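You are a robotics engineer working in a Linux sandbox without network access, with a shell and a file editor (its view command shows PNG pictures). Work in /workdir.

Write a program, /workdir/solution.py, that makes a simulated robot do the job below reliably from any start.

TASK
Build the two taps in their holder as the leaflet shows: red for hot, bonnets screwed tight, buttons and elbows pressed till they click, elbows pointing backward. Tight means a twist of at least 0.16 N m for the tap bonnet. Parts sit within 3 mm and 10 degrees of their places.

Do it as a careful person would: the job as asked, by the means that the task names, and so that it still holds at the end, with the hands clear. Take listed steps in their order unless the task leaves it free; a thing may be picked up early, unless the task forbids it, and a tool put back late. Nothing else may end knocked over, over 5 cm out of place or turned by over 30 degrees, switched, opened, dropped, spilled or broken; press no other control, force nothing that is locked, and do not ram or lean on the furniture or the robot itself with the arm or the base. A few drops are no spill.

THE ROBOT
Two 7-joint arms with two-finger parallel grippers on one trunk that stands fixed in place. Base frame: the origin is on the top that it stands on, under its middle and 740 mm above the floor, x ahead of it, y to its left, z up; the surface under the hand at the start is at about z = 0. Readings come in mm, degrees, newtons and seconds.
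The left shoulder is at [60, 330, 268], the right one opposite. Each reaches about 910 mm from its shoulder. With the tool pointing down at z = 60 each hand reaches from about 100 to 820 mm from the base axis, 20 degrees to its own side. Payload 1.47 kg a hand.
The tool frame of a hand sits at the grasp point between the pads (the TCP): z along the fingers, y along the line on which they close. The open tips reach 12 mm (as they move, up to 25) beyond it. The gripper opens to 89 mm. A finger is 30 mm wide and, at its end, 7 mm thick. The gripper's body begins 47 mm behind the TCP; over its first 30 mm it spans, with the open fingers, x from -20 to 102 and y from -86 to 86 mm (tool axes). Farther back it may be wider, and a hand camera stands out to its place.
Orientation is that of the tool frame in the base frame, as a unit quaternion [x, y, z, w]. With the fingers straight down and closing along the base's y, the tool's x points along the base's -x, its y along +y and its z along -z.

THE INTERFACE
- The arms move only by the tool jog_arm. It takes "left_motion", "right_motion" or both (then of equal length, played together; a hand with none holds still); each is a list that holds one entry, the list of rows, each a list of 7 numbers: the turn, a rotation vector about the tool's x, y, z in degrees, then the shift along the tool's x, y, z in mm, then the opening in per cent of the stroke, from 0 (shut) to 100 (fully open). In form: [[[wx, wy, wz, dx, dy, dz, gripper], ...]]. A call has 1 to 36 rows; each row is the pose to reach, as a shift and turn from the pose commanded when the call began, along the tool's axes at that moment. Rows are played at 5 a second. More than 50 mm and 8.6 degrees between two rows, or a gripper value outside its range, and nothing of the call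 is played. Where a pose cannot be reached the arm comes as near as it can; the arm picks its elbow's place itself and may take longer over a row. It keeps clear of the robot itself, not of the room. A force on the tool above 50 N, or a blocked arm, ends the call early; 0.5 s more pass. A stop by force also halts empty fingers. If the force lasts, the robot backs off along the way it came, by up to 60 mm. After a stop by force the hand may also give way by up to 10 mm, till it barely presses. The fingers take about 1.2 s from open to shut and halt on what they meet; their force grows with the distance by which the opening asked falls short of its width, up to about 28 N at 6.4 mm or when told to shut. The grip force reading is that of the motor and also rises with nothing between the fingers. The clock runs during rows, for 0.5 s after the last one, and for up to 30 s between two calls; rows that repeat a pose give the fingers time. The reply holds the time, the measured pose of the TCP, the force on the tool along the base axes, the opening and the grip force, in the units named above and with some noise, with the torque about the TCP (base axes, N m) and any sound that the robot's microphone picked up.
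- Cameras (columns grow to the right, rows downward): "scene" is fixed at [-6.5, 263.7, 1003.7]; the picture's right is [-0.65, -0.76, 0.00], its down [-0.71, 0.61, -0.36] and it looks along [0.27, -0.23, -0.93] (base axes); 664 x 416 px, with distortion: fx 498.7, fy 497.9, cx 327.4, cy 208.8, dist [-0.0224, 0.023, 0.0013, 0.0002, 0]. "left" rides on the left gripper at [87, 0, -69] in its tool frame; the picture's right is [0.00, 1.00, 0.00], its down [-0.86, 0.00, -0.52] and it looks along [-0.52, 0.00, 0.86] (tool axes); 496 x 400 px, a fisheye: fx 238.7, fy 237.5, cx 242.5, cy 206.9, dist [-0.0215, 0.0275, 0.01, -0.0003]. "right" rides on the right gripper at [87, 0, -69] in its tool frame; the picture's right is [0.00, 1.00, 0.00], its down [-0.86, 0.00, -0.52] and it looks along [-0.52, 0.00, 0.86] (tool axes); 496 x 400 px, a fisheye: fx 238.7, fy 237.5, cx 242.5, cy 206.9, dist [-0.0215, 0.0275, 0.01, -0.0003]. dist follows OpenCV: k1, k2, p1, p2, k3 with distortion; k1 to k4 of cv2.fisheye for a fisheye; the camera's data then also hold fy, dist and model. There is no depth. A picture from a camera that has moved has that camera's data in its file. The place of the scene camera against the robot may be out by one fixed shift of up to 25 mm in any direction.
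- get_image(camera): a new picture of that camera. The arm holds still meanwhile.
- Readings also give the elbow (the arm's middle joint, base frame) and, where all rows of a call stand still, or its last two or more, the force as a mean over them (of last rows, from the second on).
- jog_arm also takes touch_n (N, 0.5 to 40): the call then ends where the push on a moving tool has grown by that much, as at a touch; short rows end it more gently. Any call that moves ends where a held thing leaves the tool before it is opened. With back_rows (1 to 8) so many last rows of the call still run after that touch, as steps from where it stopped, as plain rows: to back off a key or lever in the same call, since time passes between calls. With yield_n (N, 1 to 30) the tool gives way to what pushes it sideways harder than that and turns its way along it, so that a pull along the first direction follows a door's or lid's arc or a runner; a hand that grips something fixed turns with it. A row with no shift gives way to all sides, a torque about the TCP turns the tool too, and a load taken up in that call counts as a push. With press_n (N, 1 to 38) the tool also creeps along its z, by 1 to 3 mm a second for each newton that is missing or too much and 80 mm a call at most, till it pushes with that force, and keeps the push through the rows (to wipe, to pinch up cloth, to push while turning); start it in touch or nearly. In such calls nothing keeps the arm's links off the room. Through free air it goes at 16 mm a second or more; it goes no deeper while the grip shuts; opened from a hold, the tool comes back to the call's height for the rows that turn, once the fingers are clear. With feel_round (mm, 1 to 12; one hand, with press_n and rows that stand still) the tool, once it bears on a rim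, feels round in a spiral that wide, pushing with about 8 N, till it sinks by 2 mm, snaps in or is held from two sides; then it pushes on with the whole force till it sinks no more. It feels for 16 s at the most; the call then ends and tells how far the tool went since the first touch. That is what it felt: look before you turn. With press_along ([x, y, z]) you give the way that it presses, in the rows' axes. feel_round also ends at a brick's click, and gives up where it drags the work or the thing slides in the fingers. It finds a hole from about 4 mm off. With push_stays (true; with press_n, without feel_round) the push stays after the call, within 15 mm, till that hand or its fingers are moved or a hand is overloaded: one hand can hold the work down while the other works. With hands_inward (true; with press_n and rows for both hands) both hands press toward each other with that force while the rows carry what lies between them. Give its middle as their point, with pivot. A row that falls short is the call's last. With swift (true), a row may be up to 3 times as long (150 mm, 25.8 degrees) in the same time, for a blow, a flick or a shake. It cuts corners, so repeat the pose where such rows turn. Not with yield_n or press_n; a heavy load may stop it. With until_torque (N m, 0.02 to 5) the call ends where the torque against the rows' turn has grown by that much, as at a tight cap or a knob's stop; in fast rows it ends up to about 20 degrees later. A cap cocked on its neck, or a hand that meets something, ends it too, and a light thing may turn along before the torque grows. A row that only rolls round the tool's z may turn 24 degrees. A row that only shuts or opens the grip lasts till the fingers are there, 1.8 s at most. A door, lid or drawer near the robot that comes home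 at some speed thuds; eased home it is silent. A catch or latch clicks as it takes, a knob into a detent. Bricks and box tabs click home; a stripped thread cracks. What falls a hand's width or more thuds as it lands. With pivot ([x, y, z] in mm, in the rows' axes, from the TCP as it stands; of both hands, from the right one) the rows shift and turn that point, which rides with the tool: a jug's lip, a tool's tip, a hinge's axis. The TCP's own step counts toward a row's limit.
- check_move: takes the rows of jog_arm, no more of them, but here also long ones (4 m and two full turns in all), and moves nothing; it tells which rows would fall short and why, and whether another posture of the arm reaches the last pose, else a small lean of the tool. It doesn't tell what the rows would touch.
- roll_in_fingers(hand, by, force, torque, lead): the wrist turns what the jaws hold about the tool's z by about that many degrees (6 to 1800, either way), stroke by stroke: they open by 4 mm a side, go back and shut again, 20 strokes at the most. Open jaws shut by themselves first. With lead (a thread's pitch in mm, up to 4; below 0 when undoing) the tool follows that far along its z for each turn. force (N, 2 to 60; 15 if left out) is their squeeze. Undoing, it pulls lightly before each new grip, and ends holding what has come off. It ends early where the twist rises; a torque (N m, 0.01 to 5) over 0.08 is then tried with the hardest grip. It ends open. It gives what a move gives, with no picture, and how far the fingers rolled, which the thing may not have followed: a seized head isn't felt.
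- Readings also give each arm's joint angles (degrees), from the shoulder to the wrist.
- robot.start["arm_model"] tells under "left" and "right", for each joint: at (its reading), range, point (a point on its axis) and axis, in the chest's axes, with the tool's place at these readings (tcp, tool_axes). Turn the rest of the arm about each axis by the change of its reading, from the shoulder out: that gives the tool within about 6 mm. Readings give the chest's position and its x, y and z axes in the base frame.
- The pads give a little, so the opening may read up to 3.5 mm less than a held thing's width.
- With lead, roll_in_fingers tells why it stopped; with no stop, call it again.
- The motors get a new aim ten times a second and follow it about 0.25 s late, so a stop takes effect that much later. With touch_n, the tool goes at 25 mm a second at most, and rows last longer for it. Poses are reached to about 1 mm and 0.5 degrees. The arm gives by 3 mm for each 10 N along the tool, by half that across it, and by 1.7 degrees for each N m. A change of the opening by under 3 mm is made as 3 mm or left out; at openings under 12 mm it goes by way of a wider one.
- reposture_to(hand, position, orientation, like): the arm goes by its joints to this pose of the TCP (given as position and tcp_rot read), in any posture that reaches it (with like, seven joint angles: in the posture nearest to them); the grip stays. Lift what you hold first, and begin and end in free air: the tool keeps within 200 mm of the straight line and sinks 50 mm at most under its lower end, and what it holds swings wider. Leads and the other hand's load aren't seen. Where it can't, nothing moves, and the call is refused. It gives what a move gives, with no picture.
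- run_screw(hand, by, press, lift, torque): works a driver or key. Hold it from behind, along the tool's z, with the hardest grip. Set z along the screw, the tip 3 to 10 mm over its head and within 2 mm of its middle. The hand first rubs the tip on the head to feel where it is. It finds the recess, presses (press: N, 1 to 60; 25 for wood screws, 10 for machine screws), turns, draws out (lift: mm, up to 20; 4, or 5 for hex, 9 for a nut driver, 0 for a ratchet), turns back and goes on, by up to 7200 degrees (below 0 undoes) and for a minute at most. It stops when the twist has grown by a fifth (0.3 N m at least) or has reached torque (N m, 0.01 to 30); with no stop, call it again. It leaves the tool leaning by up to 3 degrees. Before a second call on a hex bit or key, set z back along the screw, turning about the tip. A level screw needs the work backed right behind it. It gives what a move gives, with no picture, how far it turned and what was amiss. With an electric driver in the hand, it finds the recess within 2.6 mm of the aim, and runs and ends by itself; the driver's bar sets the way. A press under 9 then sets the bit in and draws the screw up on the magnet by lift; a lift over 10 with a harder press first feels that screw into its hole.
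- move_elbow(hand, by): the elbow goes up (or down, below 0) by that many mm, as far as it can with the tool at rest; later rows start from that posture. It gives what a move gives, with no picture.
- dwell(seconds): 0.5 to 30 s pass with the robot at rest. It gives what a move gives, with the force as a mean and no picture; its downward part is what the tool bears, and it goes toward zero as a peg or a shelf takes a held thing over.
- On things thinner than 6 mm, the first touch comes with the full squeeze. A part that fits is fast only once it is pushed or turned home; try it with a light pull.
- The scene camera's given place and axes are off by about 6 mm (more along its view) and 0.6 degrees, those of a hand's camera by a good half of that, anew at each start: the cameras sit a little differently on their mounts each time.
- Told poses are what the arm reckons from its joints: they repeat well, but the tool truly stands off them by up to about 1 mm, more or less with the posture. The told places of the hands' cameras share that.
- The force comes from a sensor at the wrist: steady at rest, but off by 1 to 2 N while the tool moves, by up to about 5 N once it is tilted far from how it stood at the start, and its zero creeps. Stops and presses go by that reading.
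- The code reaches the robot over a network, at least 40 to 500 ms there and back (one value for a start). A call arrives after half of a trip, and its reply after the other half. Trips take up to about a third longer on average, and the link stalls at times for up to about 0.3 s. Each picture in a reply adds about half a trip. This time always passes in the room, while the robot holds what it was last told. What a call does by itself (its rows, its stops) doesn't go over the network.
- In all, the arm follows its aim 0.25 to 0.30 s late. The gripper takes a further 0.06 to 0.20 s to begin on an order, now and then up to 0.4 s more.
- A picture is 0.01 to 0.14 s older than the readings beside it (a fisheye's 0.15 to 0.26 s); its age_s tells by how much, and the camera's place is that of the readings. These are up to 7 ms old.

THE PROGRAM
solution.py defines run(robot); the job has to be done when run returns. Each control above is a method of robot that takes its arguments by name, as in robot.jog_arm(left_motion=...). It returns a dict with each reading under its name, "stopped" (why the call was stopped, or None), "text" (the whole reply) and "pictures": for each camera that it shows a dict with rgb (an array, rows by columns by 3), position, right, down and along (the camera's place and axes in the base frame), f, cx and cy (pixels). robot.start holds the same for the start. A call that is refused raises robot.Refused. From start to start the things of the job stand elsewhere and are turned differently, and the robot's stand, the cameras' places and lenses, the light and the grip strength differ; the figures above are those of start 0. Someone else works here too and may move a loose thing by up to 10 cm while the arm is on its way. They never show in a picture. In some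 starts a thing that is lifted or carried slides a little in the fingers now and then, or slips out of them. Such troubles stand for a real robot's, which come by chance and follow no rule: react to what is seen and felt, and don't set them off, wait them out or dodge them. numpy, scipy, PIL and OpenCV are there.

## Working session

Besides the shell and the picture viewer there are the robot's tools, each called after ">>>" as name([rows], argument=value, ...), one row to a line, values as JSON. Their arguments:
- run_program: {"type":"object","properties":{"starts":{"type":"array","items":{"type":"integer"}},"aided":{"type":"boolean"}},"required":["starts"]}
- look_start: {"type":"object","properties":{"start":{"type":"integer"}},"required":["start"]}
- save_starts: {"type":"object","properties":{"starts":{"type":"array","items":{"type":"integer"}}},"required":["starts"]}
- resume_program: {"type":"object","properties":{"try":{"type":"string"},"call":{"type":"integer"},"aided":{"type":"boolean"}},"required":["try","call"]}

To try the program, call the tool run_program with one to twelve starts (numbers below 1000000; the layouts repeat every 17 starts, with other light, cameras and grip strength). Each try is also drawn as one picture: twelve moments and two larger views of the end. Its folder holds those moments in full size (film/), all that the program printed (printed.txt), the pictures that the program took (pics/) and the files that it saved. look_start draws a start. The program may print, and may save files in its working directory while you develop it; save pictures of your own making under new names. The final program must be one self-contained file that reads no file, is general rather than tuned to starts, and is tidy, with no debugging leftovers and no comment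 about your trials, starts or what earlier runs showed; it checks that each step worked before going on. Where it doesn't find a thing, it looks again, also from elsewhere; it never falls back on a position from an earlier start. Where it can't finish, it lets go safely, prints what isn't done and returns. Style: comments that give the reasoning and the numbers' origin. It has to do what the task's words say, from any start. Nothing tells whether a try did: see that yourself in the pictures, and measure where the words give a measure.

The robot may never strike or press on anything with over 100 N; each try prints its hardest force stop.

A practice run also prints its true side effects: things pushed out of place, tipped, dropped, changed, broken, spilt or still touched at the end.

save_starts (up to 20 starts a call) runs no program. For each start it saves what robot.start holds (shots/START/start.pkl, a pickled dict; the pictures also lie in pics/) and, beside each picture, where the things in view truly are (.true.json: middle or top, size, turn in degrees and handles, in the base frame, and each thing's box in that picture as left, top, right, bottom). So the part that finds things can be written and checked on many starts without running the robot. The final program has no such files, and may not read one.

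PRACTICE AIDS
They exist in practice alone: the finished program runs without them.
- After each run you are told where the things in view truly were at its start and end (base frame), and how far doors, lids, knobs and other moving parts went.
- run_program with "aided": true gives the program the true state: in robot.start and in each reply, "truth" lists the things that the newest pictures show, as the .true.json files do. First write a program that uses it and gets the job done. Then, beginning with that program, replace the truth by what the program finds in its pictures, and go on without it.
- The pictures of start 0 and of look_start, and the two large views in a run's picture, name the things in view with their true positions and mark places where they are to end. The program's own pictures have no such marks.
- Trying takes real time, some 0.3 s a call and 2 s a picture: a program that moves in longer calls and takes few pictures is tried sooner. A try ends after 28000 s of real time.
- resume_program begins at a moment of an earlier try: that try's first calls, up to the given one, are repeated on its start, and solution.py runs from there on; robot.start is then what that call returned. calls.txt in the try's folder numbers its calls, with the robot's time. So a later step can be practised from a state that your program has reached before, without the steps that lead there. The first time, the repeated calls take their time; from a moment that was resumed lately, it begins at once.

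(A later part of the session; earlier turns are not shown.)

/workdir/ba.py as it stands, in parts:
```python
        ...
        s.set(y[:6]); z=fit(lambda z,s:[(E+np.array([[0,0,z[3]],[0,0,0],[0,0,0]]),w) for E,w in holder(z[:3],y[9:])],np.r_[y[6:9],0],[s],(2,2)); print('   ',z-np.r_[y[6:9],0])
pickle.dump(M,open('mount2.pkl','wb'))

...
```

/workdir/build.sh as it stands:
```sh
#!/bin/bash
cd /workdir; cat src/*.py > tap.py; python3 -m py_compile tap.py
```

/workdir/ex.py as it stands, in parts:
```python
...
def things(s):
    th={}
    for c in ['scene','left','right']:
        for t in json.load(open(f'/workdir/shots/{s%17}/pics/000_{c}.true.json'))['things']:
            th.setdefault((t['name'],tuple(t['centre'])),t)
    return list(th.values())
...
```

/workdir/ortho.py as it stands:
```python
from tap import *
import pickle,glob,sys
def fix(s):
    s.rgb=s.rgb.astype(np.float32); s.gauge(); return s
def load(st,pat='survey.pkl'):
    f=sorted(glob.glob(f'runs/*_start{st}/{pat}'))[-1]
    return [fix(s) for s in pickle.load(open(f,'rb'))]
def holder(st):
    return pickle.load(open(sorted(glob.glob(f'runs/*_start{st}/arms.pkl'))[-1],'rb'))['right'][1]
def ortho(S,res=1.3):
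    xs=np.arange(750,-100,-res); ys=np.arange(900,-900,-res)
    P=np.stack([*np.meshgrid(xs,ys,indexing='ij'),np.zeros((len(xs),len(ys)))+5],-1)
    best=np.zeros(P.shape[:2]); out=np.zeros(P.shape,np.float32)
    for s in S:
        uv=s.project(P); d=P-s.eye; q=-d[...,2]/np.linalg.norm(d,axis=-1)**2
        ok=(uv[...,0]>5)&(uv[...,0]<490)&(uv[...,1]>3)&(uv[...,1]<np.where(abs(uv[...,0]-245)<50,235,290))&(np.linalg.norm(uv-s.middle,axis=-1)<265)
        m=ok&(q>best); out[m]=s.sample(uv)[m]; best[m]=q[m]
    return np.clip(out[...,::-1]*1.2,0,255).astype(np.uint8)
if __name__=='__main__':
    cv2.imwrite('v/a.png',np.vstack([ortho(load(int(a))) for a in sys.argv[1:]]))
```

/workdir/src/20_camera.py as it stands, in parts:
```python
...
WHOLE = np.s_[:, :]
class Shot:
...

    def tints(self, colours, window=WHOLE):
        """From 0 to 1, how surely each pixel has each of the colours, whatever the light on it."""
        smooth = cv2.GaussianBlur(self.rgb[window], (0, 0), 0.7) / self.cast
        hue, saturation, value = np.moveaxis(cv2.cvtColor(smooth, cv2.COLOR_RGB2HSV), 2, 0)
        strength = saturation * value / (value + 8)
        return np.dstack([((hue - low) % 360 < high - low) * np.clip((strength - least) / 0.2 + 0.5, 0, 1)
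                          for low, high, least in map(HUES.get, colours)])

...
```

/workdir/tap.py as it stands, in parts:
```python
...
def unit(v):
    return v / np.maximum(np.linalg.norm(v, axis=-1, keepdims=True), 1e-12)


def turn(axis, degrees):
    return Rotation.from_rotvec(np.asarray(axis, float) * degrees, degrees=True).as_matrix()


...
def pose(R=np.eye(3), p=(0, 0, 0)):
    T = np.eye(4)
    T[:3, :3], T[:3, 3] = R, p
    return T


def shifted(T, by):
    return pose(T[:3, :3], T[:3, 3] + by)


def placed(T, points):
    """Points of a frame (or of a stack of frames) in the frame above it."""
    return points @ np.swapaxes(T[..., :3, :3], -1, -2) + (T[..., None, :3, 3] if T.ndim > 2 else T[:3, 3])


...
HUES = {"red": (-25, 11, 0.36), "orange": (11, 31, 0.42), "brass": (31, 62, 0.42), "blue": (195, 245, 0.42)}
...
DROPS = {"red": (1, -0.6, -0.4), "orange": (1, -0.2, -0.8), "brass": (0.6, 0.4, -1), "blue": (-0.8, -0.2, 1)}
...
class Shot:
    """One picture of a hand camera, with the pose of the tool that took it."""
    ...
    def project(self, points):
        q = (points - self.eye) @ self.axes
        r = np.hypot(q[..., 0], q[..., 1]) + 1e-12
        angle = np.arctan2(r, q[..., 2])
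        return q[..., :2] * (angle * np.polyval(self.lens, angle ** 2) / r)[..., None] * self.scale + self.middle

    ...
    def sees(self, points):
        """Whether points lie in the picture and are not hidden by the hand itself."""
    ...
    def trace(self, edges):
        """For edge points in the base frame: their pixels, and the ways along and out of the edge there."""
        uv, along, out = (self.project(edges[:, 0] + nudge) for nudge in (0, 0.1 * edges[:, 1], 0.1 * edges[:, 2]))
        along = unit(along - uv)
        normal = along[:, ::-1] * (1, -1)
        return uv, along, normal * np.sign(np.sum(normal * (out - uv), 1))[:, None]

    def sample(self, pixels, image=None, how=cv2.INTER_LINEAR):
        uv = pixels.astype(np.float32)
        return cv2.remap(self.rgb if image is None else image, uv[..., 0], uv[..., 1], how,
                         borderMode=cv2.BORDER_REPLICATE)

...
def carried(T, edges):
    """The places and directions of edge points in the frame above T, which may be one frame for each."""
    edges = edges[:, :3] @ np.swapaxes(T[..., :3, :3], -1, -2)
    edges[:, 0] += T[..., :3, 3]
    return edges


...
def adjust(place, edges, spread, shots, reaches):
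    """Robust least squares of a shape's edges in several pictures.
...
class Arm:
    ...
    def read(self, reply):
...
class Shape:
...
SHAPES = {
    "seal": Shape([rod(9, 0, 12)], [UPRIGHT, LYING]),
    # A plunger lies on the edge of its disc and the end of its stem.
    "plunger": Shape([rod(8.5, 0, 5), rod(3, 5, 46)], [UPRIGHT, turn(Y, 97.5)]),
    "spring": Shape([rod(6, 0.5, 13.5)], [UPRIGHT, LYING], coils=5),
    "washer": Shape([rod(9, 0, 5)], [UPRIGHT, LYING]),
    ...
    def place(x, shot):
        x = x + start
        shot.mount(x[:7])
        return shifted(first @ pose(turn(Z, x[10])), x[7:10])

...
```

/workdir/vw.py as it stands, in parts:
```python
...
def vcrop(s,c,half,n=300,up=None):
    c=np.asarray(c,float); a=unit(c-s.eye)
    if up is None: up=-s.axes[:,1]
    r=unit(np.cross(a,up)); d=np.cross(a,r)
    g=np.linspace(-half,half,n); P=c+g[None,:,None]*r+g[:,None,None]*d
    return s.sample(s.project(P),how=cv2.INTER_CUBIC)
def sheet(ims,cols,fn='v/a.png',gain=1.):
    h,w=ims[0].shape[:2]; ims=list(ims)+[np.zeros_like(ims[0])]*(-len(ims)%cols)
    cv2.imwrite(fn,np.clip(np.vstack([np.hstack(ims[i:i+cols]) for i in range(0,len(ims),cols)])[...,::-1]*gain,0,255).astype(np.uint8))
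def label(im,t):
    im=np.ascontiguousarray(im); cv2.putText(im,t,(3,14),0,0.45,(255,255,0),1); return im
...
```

View /workdir/v/a.png

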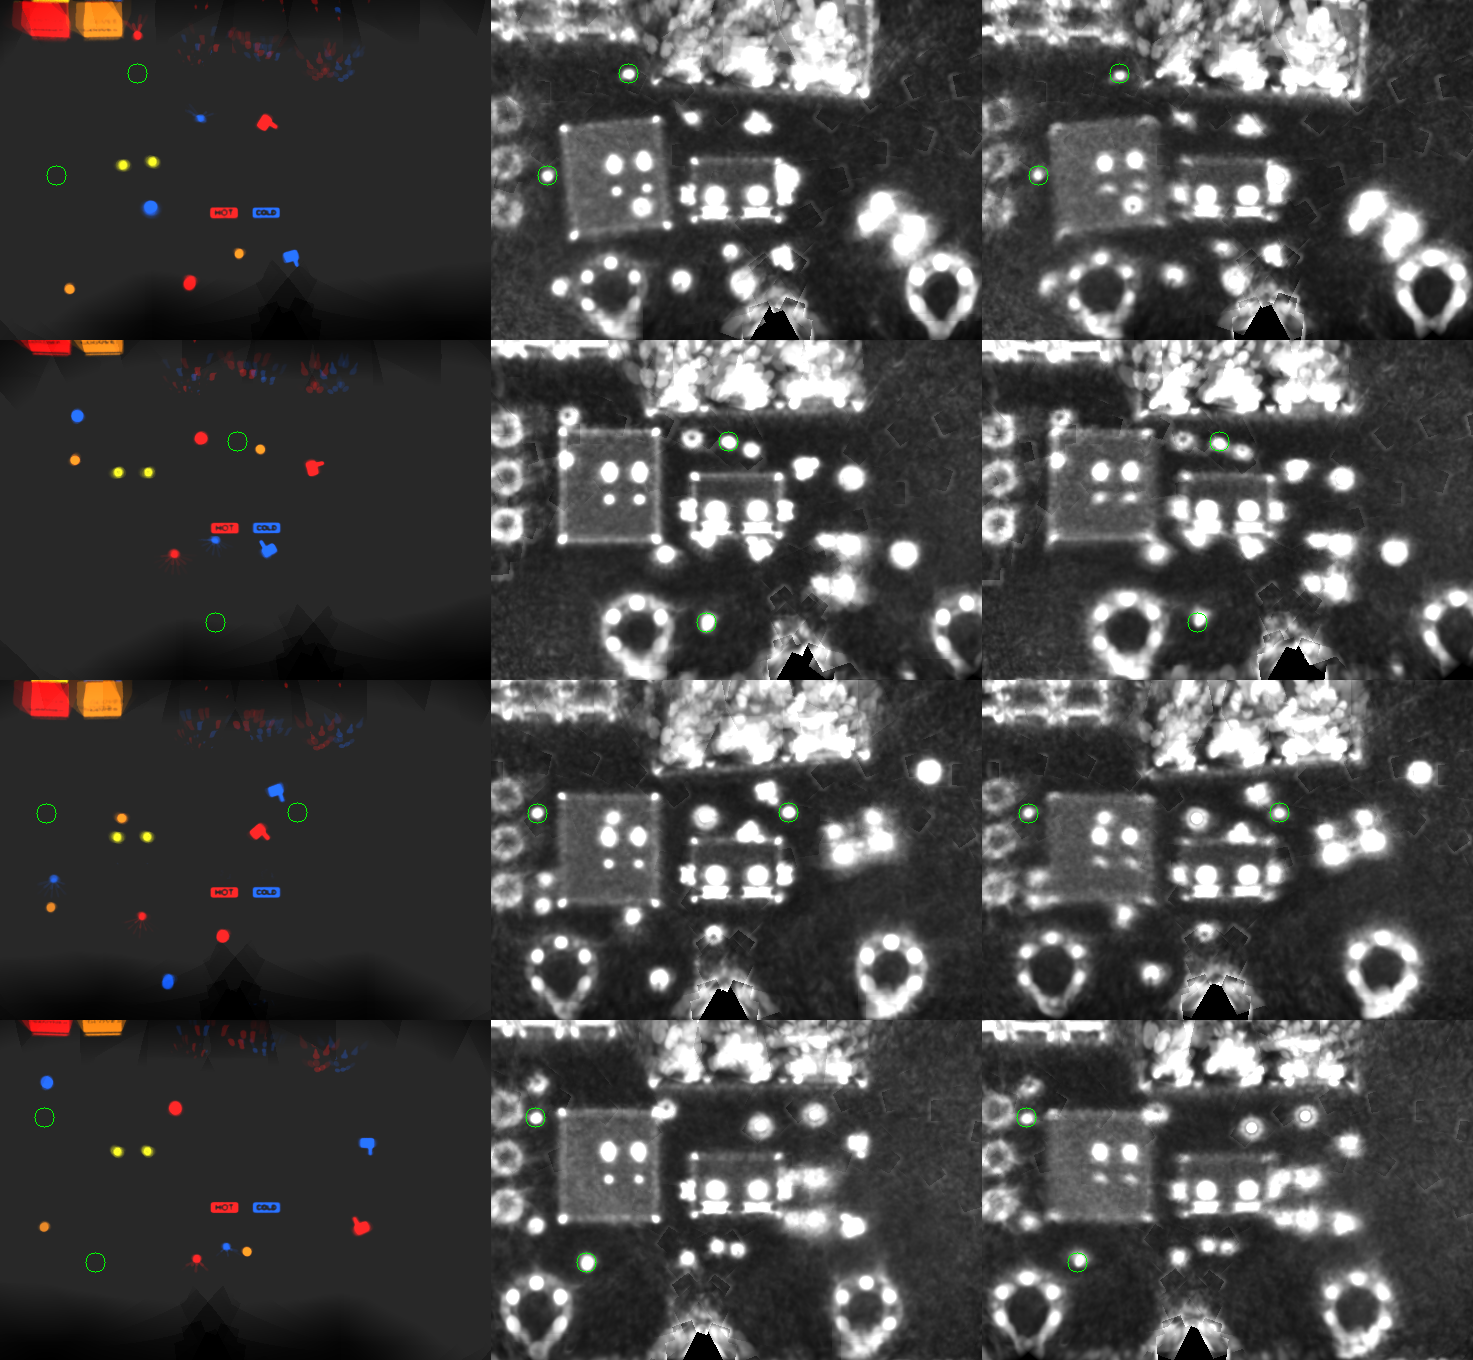

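```bash
cd /workdir; cat > src/60_finding.py <<'E'

# ---------------------------------------------------------------- finding the parts

KINDS = {"orange": ["seal"], "brass": ["washer"], "red": ["plunger", "button", "elbow"],
         "blue": ["plunger", "button", "elbow"]}


class Part:
    """A loose part: its kind, its colour (white or steel if it has no strong one) and its pose."""

    def __init__(self, kind, colour, T, score=0.0):
        self.kind, self.colour, self.T, self.score = kind, colour, T, score
        self.shape = SHAPES[kind]

    @property
    def middle(self):
        return placed(self.T, self.shape.middle)

    @property
    def cloud(self):
        return placed(self.T, self.shape.cloud)

    def edges(self, eye):
        edges, shows = self.shape.edges(eye[None], self.colour in HUES)
        return np.concatenate([edges[shows], np.tile(DROPS.get(self.colour, np.zeros(3)), (shows.sum(), 1, 1))], 1)


def best_views(shots, point, radius, count):
    """The nearest pictures that show all round a point."""
    around = point + radius * np.array([X, -X, Y, -Y, 0.5 * Z, -0.3 * Z])
    shots = sorted(shots, key=lambda shot: np.linalg.norm(shot.eye - point))
    return [shot for shot in shots[:3 * count] if unit(shot.eye - point)[2] > 0.55 and shot.sees(around).all()][:count]


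def match(shape, colour, poses, views, offsets):
    """How much of a shape's edges the pictures bear out, for each pose shifted by each offset."""
    scores, counts = np.zeros((len(poses), len(offsets))), np.zeros(len(poses))
    for shot in views:
        edges, shows = shape.edges(placed(np.linalg.inv(poses), shot.eye[None])[:, 0], colour in HUES)
        which = np.nonzero(shows)[0]
        uv, _, normal = shot.trace(carried(poses[which], edges[shows]))
        middle = placed(poses[0], shape.middle)
        pixels = uv[:, None] + (shot.project(middle + offsets) - shot.project(middle))
        low, high = (np.maximum(bound, 0).astype(int) for bound in (uv.min(0) - 40, uv.max(0) + 40))
        window = np.s_[low[1]:high[1], low[0]:high[0]]
        if colour in HUES:
            # Blurred by a pixel, a sharp edge of the colour has a slope of a third.
            field = -3 * np.dstack(np.gradient(cv2.GaussianBlur(shot.tints([colour], window), (0, 0), 1.0))[::-1])
        else:
            # White and steel may be lighter or darker than what is behind them, so only the direction counts.
            texture = shot.texture(1.0 if shape.coils else 0.6, window)
            field = texture[..., :2] / (texture[..., 2:] + 8 * shot.grain)
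            normal = np.c_[normal[:, 0] ** 2 - normal[:, 1] ** 2, 2 * normal[:, 0] * normal[:, 1]]
        fits = np.einsum("ijk,ik->ij", shot.sample(pixels - low, field), normal.astype(np.float32))
        scores += np.add.reduceat(fits, np.searchsorted(which, np.arange(len(poses))))
        counts += shows.sum(1)
    return scores / len(views), counts / len(views)


def recognise(kind, colour, place, floors, shots, within=6.0):
    """The resting pose of a part near a place that fits the pictures best, or None if they do not show the place."""
    shape = SHAPES[kind]
    views = best_views(shots, place * (1, 1, 0) + (floors[0] + shape.middle[2]) * Z, shape.radius + 6, 6)
    if not views:
        return None
    steps = np.arange(-within, within + 0.1, 1.2)
    offsets = np.array([(x, y, 0) for x in steps for y in steps if np.hypot(x, y) < within + 1])
    poses = np.array([pose(turn(Z, yaw), (*place[:2], floor)) @ rest for floor in floors for rest in shape.rests
                      for yaw in ([0] if shape.round and abs(rest[2, 2]) > 0.99 else range(0, 360, 15))])
    scores, counts = match(shape, colour, poses, views, offsets)
    # An edge that is not there counts against the pose, so that a larger shape does not win by its size.
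    gain = scores - (0.1 if shape.coils else 0.35) * counts[:, None]
    best, offset = np.unravel_index(gain.argmax(), gain.shape)
    part = Part(kind, colour, shifted(poses[best], offsets[offset]), scores[best, offset] / counts[best])
    part.gain = gain[best, offset]
    return part


def plan_views(shots, low, high, levels):
    """Maps of the bench, 2 mm to a cell, at some heights: each strong colour, and how spotted it is.

    Spotted means slopes in all directions close together, as small round things have and straight edges have not.
    """
    axes = [np.arange(a, b, 2.0) for a, b in zip(low, high)]
    grid = np.stack(np.meshgrid(*axes, [0], indexing="ij"), -1)[:, :, 0]
    total = np.zeros((len(levels), *grid.shape[:2], 6), np.float32)
    for shot in shots:
        window = tuple(slice(*np.searchsorted(axis, middle + np.array([-1.2, 1.2]) * shot.eye[2]))
                       for axis, middle in zip(axes, shot.eye))
        if grid[window].size:
            texture, tints = shot.texture(3 * shot.scale[0] / shot.eye[2]), shot.tints(HUES)
            spots = np.log1p((texture[..., 2] - np.hypot(texture[..., 0], texture[..., 1])) / (2 * shot.grain))
            for level, z in zip(total, levels):
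                points = grid[window] + z * Z
                uv, weight = shot.project(points), shot.sees(points) * np.clip(unit(shot.eye - points)[..., 2] - 0.6, 0, 1)
                level[window] += weight[..., None] * np.dstack([shot.sample(uv, tints), shot.sample(uv, spots), np.ones(weight.shape)])
    return grid, total[..., :5] / (total[..., 5:] + 0.03)
E
./build.sh; cat > t1.py <<'E'
from tap import *
import ortho,vw,glob,time,sys,ex
for st in map(int,sys.argv[1:]):
    S=ortho.load(st); H=ortho.holder(st); t=time.time(); th=ex.things(st)
    grid,M=plan_views(S,(-40,H[1,3]-470),(640,H[1,3]+440),(8,22,56)); print('start',st,time.time()-t)
    def near(p):
        t=min(th,key=lambda t:np.linalg.norm(np.array(t['centre'][:2])-p[:2])); d=np.linalg.norm(np.array(t['centre'][:2])-p[:2])
        return f"{t['name']} d{d:.0f} tilt{t['tilt']} z{t['foot_top_z'][0]}" if d<(70 if 'block' in t['name'] else 25) else '-- %s'%(p[:2]-H[:2,3]).round()
    col=[]
    for k,c in enumerate(HUES):
        lab,n=ndimage.label(M[:2,...,k].max(0)>0.5)
        for i in range(1,n+1):
            m=lab==i; p=grid[m].mean(0)
            if m.sum()<10 or m.sum()>330: continue
            col.append(p)
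            ps=[recognise(kind,c,p,[0,6] if c!='brass' else [0,13],S) for kind in KINDS[c]]
            if ps[0] is None: print(c,'unseen',near(p)); continue
            ps.sort(key=lambda q:-q.gain); q=ps[0]
            print(c,m.sum(),q.kind,'up%.1f'%q.T[2,2],'s%.2f'%q.score,[round(q.gain) for q in ps],'|',near(q.middle))
    print(time.time()-t)
E
python3 t1.py 102 105
```

```text
start 102 2.8826675415039062
red 306 elbow up0.0 s0.55 [17, 12, -1] | red hose elbow d4 tilt90 z-6.0
red 109 plunger up-0.1 s0.61 [19, -3, -7] | red plunger d11 tilt98 z-9.0
red 311 button up0.0 s0.36 [0, -5, -7] | -- [-32.  43.]
red 139 button up1.0 s0.51 [8, -3, -10] | red push button d0 tilt0 z0.0
orange 101 seal up1.0 s0.85 [21] | valve seal d0 tilt0 z6.0
orange 69 seal up1.0 s0.78 [18] | valve seal d1 tilt0 z0.0
brass 83 washer up1.0 s0.85 [19] | brass washer d0 tilt0 z13.0
brass 88 washer up1.0 s0.86 [20] | brass washer d1 tilt0 z13.0
blue 142 button up1.0 s0.47 [6, 4, -3] | blue push button d1 tilt0 z0.0
blue 272 button up0.0 s0.38 [2, 0, -5] | -- [-33. -40.]
blue 48 plunger up1.0 s0.59 [14, -6, -13] | blue plunger d0 tilt0 z0.0
blue 168 elbow up0.0 s0.55 [17, 11, -4] | blue hose elbow d5 tilt90 z-6.0
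blue 15 button up1.0 s0.10 [-13, -19, -21] | -- [ 412. -149.]
blue 16 button up0.0 s0.10 [-14, -20, -20] | -- [445. 261.]
blue 25 button up0.0 s0.09 [-14, -17, -18] | -- [446. 303.]
7.894714117050171
start 105 2.7962026596069336
red 262 button up1.0 s0.37 [1, 0, -9] | -- [-35.  43.]
red 144 button up1.0 s0.78 [23, 6, -4] | red push button d1 tilt16 z-1.0
red 73 plunger up1.0 s0.85 [29, 0, -6] | red plunger d1 tilt0 z6.0
red 205 elbow up0.0 s0.59 [21, 8, -3] | red hose elbow d5 tilt90 z-6.0
orange 84 seal up1.0 s0.70 [15] | valve seal d2 tilt0 z0.0
orange 86 seal up1.0 s0.70 [15] | valve seal d2 tilt0 z0.0
brass 70 washer up1.0 s0.88 [20] | brass washer d1 tilt0 z13.0
brass 69 washer up1.0 s0.90 [22] | brass washer d1 tilt0 z13.0
blue 49 plunger up1.0 s0.58 [15, -5, -13] | blue plunger d1 tilt0 z0.0
blue 192 elbow up1.0 s0.37 [1, 1, -4] | -- [-34. -38.]
blue 166 elbow up0.0 s0.54 [17, 11, -3] | blue hose elbow d5 tilt90 z-6.0
blue 121 button up1.0 s0.73 [20, 11, -3] | blue push button d0 tilt0 z0.0
6.532229900360107
```

```bash
cd /workdir; python3 - <<'E'
s=open('/workdir/src/60_finding.py').read()
s=s.replace('''            # Blurred by a pixel, a sharp edge of the colour has a slope of a third.
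            field = -3 * np.dstack(np.gradient(cv2.GaussianBlur(shot.tints([colour], window), (0, 0), 1.0))[::-1])
''','''            # The colour's strength is scaled to run from 0 to 1; blurred as it is, its edge then has a slope of a quarter.
            strength = np.maximum(cv2.GaussianBlur(shot.rgb[window] / shot.cast, (0, 0), 0.8) @ np.float32(DROPS[colour]), 0)
            most, tint = (cv2.dilate(image, np.ones((7, 7))) for image in (strength, shot.tints([colour], window)))
            field = -4 * np.dstack(np.gradient(strength)[::-1]) * (tint / (most + 3))[..., None]
''')
s+='''

def refine(part, shots, tilt=0.0, rise=0.0, reaches=(3, 2, 2)):
    """Fits a part's pose closely; tilt (degrees) and rise (mm) say how freely it may leave its resting pose."""
    middle, start = part.middle, part.T
    spread = np.array([5, 5, rise, tilt, tilt, 15]) + 0.001

    def place(x, shot):
        return pose(turn(x[3:], 1), middle + x[:3]) @ shifted(start, -middle)

    x, agree = adjust(place, part.edges, spread, shots, reaches)
    return Part(part.kind, part.colour, place(x, None), agree)
'''
open('/workdir/src/60_finding.py','w').write(s)
E
./build.sh; python3 t1.py 102 | head -13; cat > old.py <<'E'
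from tap import *
import pickle,vw
def old(f):
    m=pickle.load(open('mount2.pkl','rb')); out=[]
    for name,side,pic,p,R,*_ in pickle.load(open(f,'rb')):
        class A: pass
        A.side=side; A.pose=pose(R,p); A.width=88.8; A.mount=np.r_[m[side][:6],0]
        s=Shot(pic,A); s.name=name; out.append(s)
    return out
def draw(s,parts,c,half,n=220,gain=1.5):
    c=np.asarray(c,float); im=np.ascontiguousarray(vw.vcrop(s,c,half,n))*gain
    a=unit(c-s.eye); r=unit(np.cross(a,-s.axes[:,1])); d=np.cross(a,r); D=np.linalg.norm(c-s.eye)
    for q in parts:
        e=q.edges(placed(np.linalg.inv(q.T),s.eye)); P=placed(q.T,e[:,0])-s.eye; P=P*(D/(P@a))[:,None]
        for u,v in zip(P@r,P@d): cv2.circle(im,(int(round((u+half)/(2*half)*(n-1))),int(round((v+half)/(2*half)*(n-1)))),1,(0,255,0),-1)
    return im
E
cat > t2.py <<'E'
from old import *
import ex
S=old('runs/004_start2/shots.pkl'); th=ex.things(2); ims=[]
for name,kind in (('washer','washer'),('seal','seal'),('button','button'),('plunger','plunger'),('elbow','elbow'),('bonnet','bonnet'),('spring','spring'),('springlying','spring')):
    V=[s for s in S if s.name==name]
    if name=='elbow': V=[s for s in old('runs/007_start2/shots.pkl') if s.name=='elbow']
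    t=min([t for t in th if kind in t['name']],key=lambda t:np.linalg.norm(V[0].project(np.array(t['centre']))-(243,150)))
    col={'washer':'brass','seal':'orange','bonnet':'white','spring':'steel'}.get(kind) or t['name'].split()[0]
    fl=max(0,t['foot_top_z'][0])
    q=recognise(kind,col,np.array(t['centre'],float),[fl],V,9)
    if q is None: print('unseen',name); continue
    q2=refine(q,V,10,3); print(name,len(V),q.score,q2.score,q2.middle.round(1),q2.T[:3,2].round(2),q2.T[:3,0].round(2),t['centre'],t['yaw'],t['tilt'])
    ims+=[draw(s,[q2],q2.middle,32 if kind in('plunger','elbow','bonnet') else 18) for s in V]
vw.sheet(ims,6)
E
python3 t2.py
```

```text
start 102 3.19484281539917
red 306 elbow up0.0 s0.63 [23, 11, -1] | red hose elbow d5 tilt90 z-6.0
red 109 plunger up-0.1 s0.79 [32, -1, -3] | red plunger d12 tilt98 z-9.0
red 311 button up0.0 s0.44 [5, 2, -2] | -- [-32.  43.]
red 139 button up1.0 s0.53 [10, -4, -9] | red push button d0 tilt0 z0.0
orange 101 seal up1.0 s0.82 [20] | valve seal d0 tilt0 z6.0
orange 69 seal up1.0 s0.76 [18] | valve seal d1 tilt0 z0.0
brass 83 washer up1.0 s1.05 [27] | brass washer d0 tilt0 z13.0
brass 88 washer up1.0 s1.05 [27] | brass washer d1 tilt0 z13.0
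blue 142 button up1.0 s0.68 [18, 2, -7] | blue push button d1 tilt0 z0.0
blue 272 button up0.0 s0.42 [3, 2, -7] | -- [-33. -41.]
blue 48 plunger up1.0 s0.84 [29, -2, -6] | blue plunger d0 tilt0 z0.0
blue 168 elbow up0.0 s0.62 [23, 10, -3] | blue hose elbow d5 tilt90 z-6.0
washer 3 0.7066311518351237 0.7868852459016393 [374.9 286.   15.2] [-0.05 -0.04  1.  ] [1.   0.   0.05] [375.0, 285.0, 16.0] -90.0 0
seal 2 0.6560820027401573 0.8160919540229885 [202.6 184.6   4.4] [-0.03  0.02  1.  ] [ 1.   -0.    0.03] [202.0, 184.0, 6.0] -103.0 0
button 2 0.666038858129623 0.918918918918919 [510.5 262.3   6.2] [-0.09  0.    1.  ] [1.   0.   0.09] [510.0, 262.0, 7.0] -34.0 0
plunger 3 0.7989139024105818 0.9171270718232044 [131.7  93.2  13.5] [0.02 0.03 1.  ] [ 1.    0.   -0.02] [132.0, 92.0, 23.0] -48.0 0
elbow 6 0.5486769026819369 0.6673189823874756 [ 321.5 -161.5    9.1] [-0.28 -0.96 -0.  ] [-0.91  0.27 -0.3 ] [316.0, -160.0, 8.0] 163.0 90
unseen bonnet
spring 2 0.6739375341506232 0.7047619047619048 [320.3 322.6  13. ] [ 0.04 -0.08  1.  ] [ 1.    0.   -0.04] [321.0, 321.0, 13.0] 69.0 0
springlying 2 0.4159283410935175 0.41904761904761906 [300.  387.2   3.5] [-0.01  1.   -0.02] [ 0.   -0.02 -1.  ] [301.0, 395.0, 6.0] 6.0 90
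```

View /workdir/v/a.png

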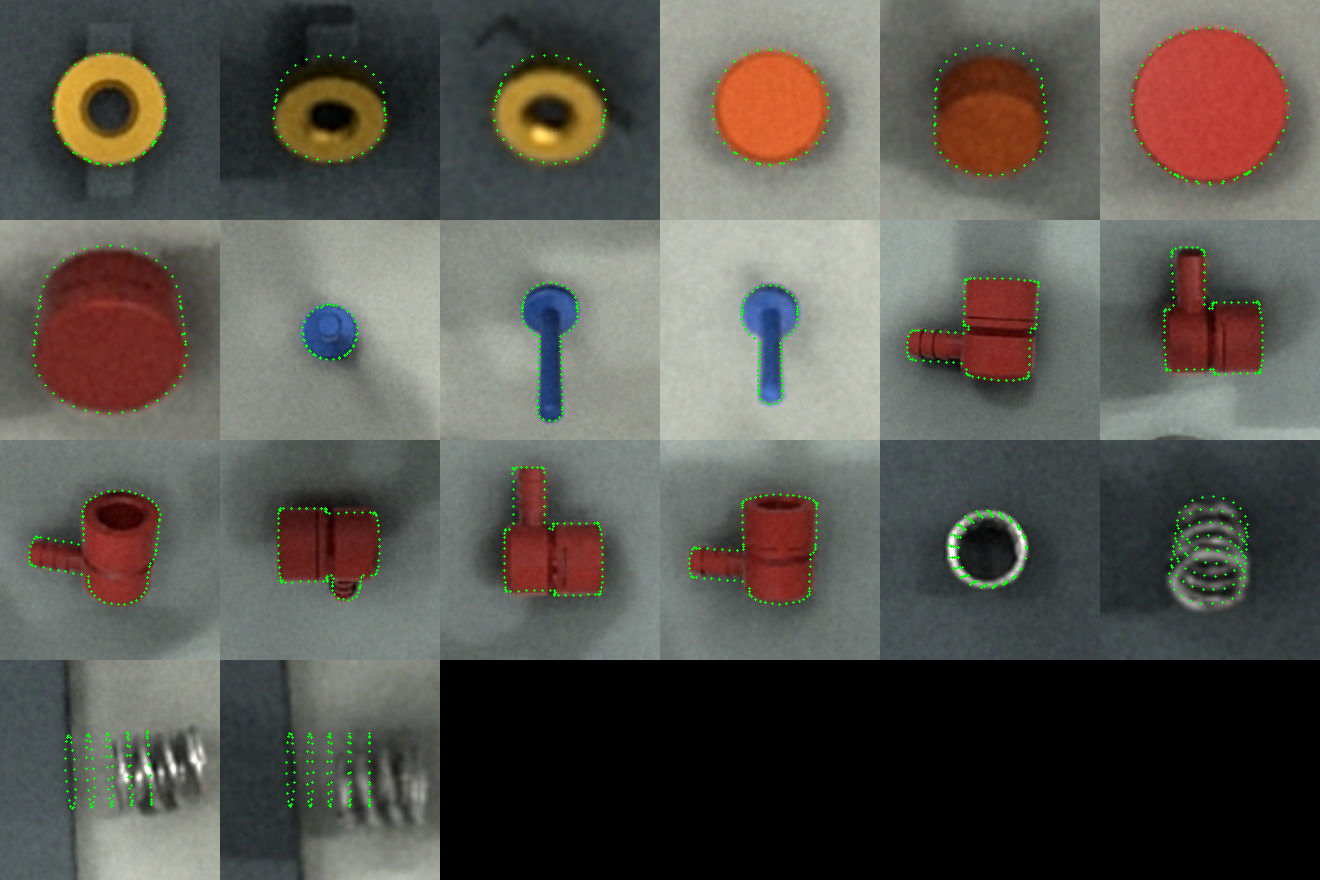

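```bash
cd /workdir; python3 - <<'E'
s=open('/workdir/src/60_finding.py').read()
s=s.replace('''            field = texture[..., :2] / (texture[..., 2:] + 8 * shot.grain)
''','''            field = texture[..., :2] / (texture[..., 2:] + 8 * shot.grain)
            if shape.coils:
                field *= np.minimum(shot.spots(3 * np.linalg.norm(middle - shot.eye) ** -1 * shot.scale[0] * 0.5, window) / 1.5, 1)[..., None]
''')
s=s.replace('''            texture, tints = shot.texture(3 * shot.scale[0] / shot.eye[2]), shot.tints(HUES)
            spots = np.log1p((texture[..., 2] - np.hypot(texture[..., 0], texture[..., 1])) / (2 * shot.grain))
''','''            spots, tints = shot.spots(3 * shot.scale[0] / shot.eye[2]), shot.tints(HUES)
''')
s=s.replace('''and how spotted it is.

    Spotted means slopes in all directions close together, as small round things have and straight edges have not.
    """''','''and how spotted it is."""''')
open('/workdir/src/60_finding.py','w').write(s)
s=open('/workdir/src/20_camera.py').read()
s=s.replace('''    def tints(self''','''    def spots(self, blur, window=WHOLE):
        """How much slope there is in all directions at once, as small round things have and straight edges have not."""
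        texture = self.texture(blur, window)
        return np.log1p((texture[..., 2] - np.hypot(texture[..., 0], texture[..., 1])) / (2 * self.grain))

    def tints(self''')
open('/workdir/src/20_camera.py','w').write(s)
E
./build.sh; cat > t1.py <<'E'
from tap import *
import ortho,vw,glob,time,sys,ex
for st in map(int,sys.argv[1:]):
    S=ortho.load(st); H=ortho.holder(st); t=time.time(); th=ex.things(st)
    grid,M=plan_views(S,(-40,H[1,3]-470),(640,H[1,3]+420),(8,22,56)); print('start',st,time.time()-t)
    def near(p):
        t=min(th,key=lambda t:np.linalg.norm(np.array(t['centre'][:2])-p[:2])); d=np.linalg.norm(np.array(t['centre'][:2])-p[:2])
        return f"{t['name']} d{d:.0f} tilt{t['tilt']} z{t['foot_top_z'][0]}" if d<(70 if 'block' in t['name'] else 25) else '-- %s'%(p[:2]-H[:2,3]).round()
    lf=[t for t in th if 'leaflet' in t['name']][0]
    free=~ndimage.binary_dilation(M[:2,...,:4].max((0,3))>0.5,iterations=4)&(grid[...,0]<lf['centre'][0]-105)
    for y in (330,-330): free&=np.linalg.norm(grid[...,:2]-(60,y),axis=-1)>68
    free&=np.linalg.norm(grid[...,:2],axis=-1)>50
    for k,(kind,col) in enumerate((('spring','steel'),('bonnet','white'),('chamber','white'))):
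        m=M[k,...,4]; pk=(m==ndimage.maximum_filter(m,9))&(m>1.0)&free; res=[]
        for p,v in zip(grid[pk],m[pk]):
            q=recognise(kind,col,p,[0,6] if k<2 else [0],S,6 if k==0 else 12)
            if q: res.append((q.score,f'  {kind} v{v:.1f} s{q.score:.2f} up{q.T[2,2]:.0f} | '+near(q.middle)))
        print(len(res),round(time.time()-t,1)); print('\n'.join(r for _,r in sorted(res)[::-1][:7 if k==0 else 4]))
E
python3 t1.py 104 106 111
```

```text
start 104 3.103692054748535
44 7.8
  spring v4.8 s0.74 up1 | -- [ -1. -97.]
  spring v4.6 s0.70 up1 | -- [ 0. 97.]
  spring v4.2 s0.62 up1 | -- [  1. -42.]
  spring v4.3 s0.59 up1 | -- [ 1. 43.]
  spring v4.0 s0.51 up1 | spring d1 tilt0 z6.0
  spring v4.4 s0.28 up1 | tap bonnet d0 tilt0 z0.0
  spring v3.1 s0.23 up0 | tap block d46 tilt0 z0.0
42 22.0
  bonnet v5.9 s0.79 up1 | tap bonnet d1 tilt0 z0.0
  bonnet v5.7 s0.75 up1 | tap bonnet d0 tilt0 z0.0
  bonnet v4.8 s0.66 up-1 | -- [  1. -44.]
  bonnet v4.8 s0.65 up-1 | -- [ 2. 43.]
100 24.1
  chamber v3.1 s0.77 up1 | -- [ 0. 42.]
  chamber v3.2 s0.76 up1 | -- [  0. -42.]
  chamber v2.3 s0.41 up1 | tap bonnet d1 tilt0 z0.0
  chamber v2.2 s0.41 up1 | tap bonnet d2 tilt0 z0.0
start 106 3.0148231983184814
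37 6.7
  spring v5.1 s0.74 up1 | -- [  0. -97.]
  spring v3.9 s0.55 up1 | -- [ 0. 98.]
  spring v4.2 s0.53 up1 | -- [  1. -40.]
  spring v3.9 s0.46 up1 | -- [-1. 44.]
  spring v5.0 s0.39 up1 | tap bonnet d0 tilt0 z0.0
  spring v3.5 s0.31 up0 | tap bonnet d21 tilt0 z0.0
  spring v3.3 s0.25 up0 | tap block d45 tilt0 z0.0
36 18.6
  bonnet v6.0 s0.84 up1 | tap bonnet d1 tilt0 z0.0
  bonnet v4.7 s0.61 up-1 | tap bonnet d3 tilt0 z0.0
  bonnet v4.7 s0.61 up-1 | -- [  1. -43.]
  bonnet v4.3 s0.59 up-1 | -- [-1. 41.]
85 20.3
  chamber v2.8 s0.67 up1 | -- [ 0. 42.]
  chamber v3.0 s0.64 up1 | -- [ -1. -42.]
  chamber v3.0 s0.42 up1 | tap bonnet d1 tilt0 z0.0
  chamber v5.0 s0.36 up1 | tap block d46 tilt0 z0.0
start 111 2.8950676918029785
45 7.7
  spring v4.8 s0.74 up1 | -- [ -1. -98.]
  spring v5.0 s0.62 up1 | -- [-1. 96.]
  spring v4.2 s0.55 up1 | -- [  1. -42.]
  spring v4.5 s0.46 up1 | -- [-1. 42.]
  spring v3.7 s0.30 up1 | spring d1 tilt0 z0.0
  spring v3.0 s0.23 up0 | tap block d33 tilt0 z0.0
  spring v4.2 s0.22 up1 | tap bonnet d3 tilt0 z0.0
40 22.2
  bonnet v6.1 s0.75 up1 | tap bonnet d1 tilt0 z0.0
  bonnet v5.7 s0.75 up1 | tap bonnet d0 tilt0 z0.0
  bonnet v4.8 s0.65 up-1 | -- [ -0. -42.]
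  bonnet v5.1 s0.64 up-1 | -- [-1. 39.]
104 24.5
  chamber v3.2 s0.76 up1 | -- [ -0. -43.]
  chamber v3.4 s0.63 up1 | -- [-0. 40.]
  chamber v3.5 s0.62 up1 | -- [ 0. 42.]
  chamber v1.7 s0.39 up1 | tap bonnet d3 tilt0 z0.0
```

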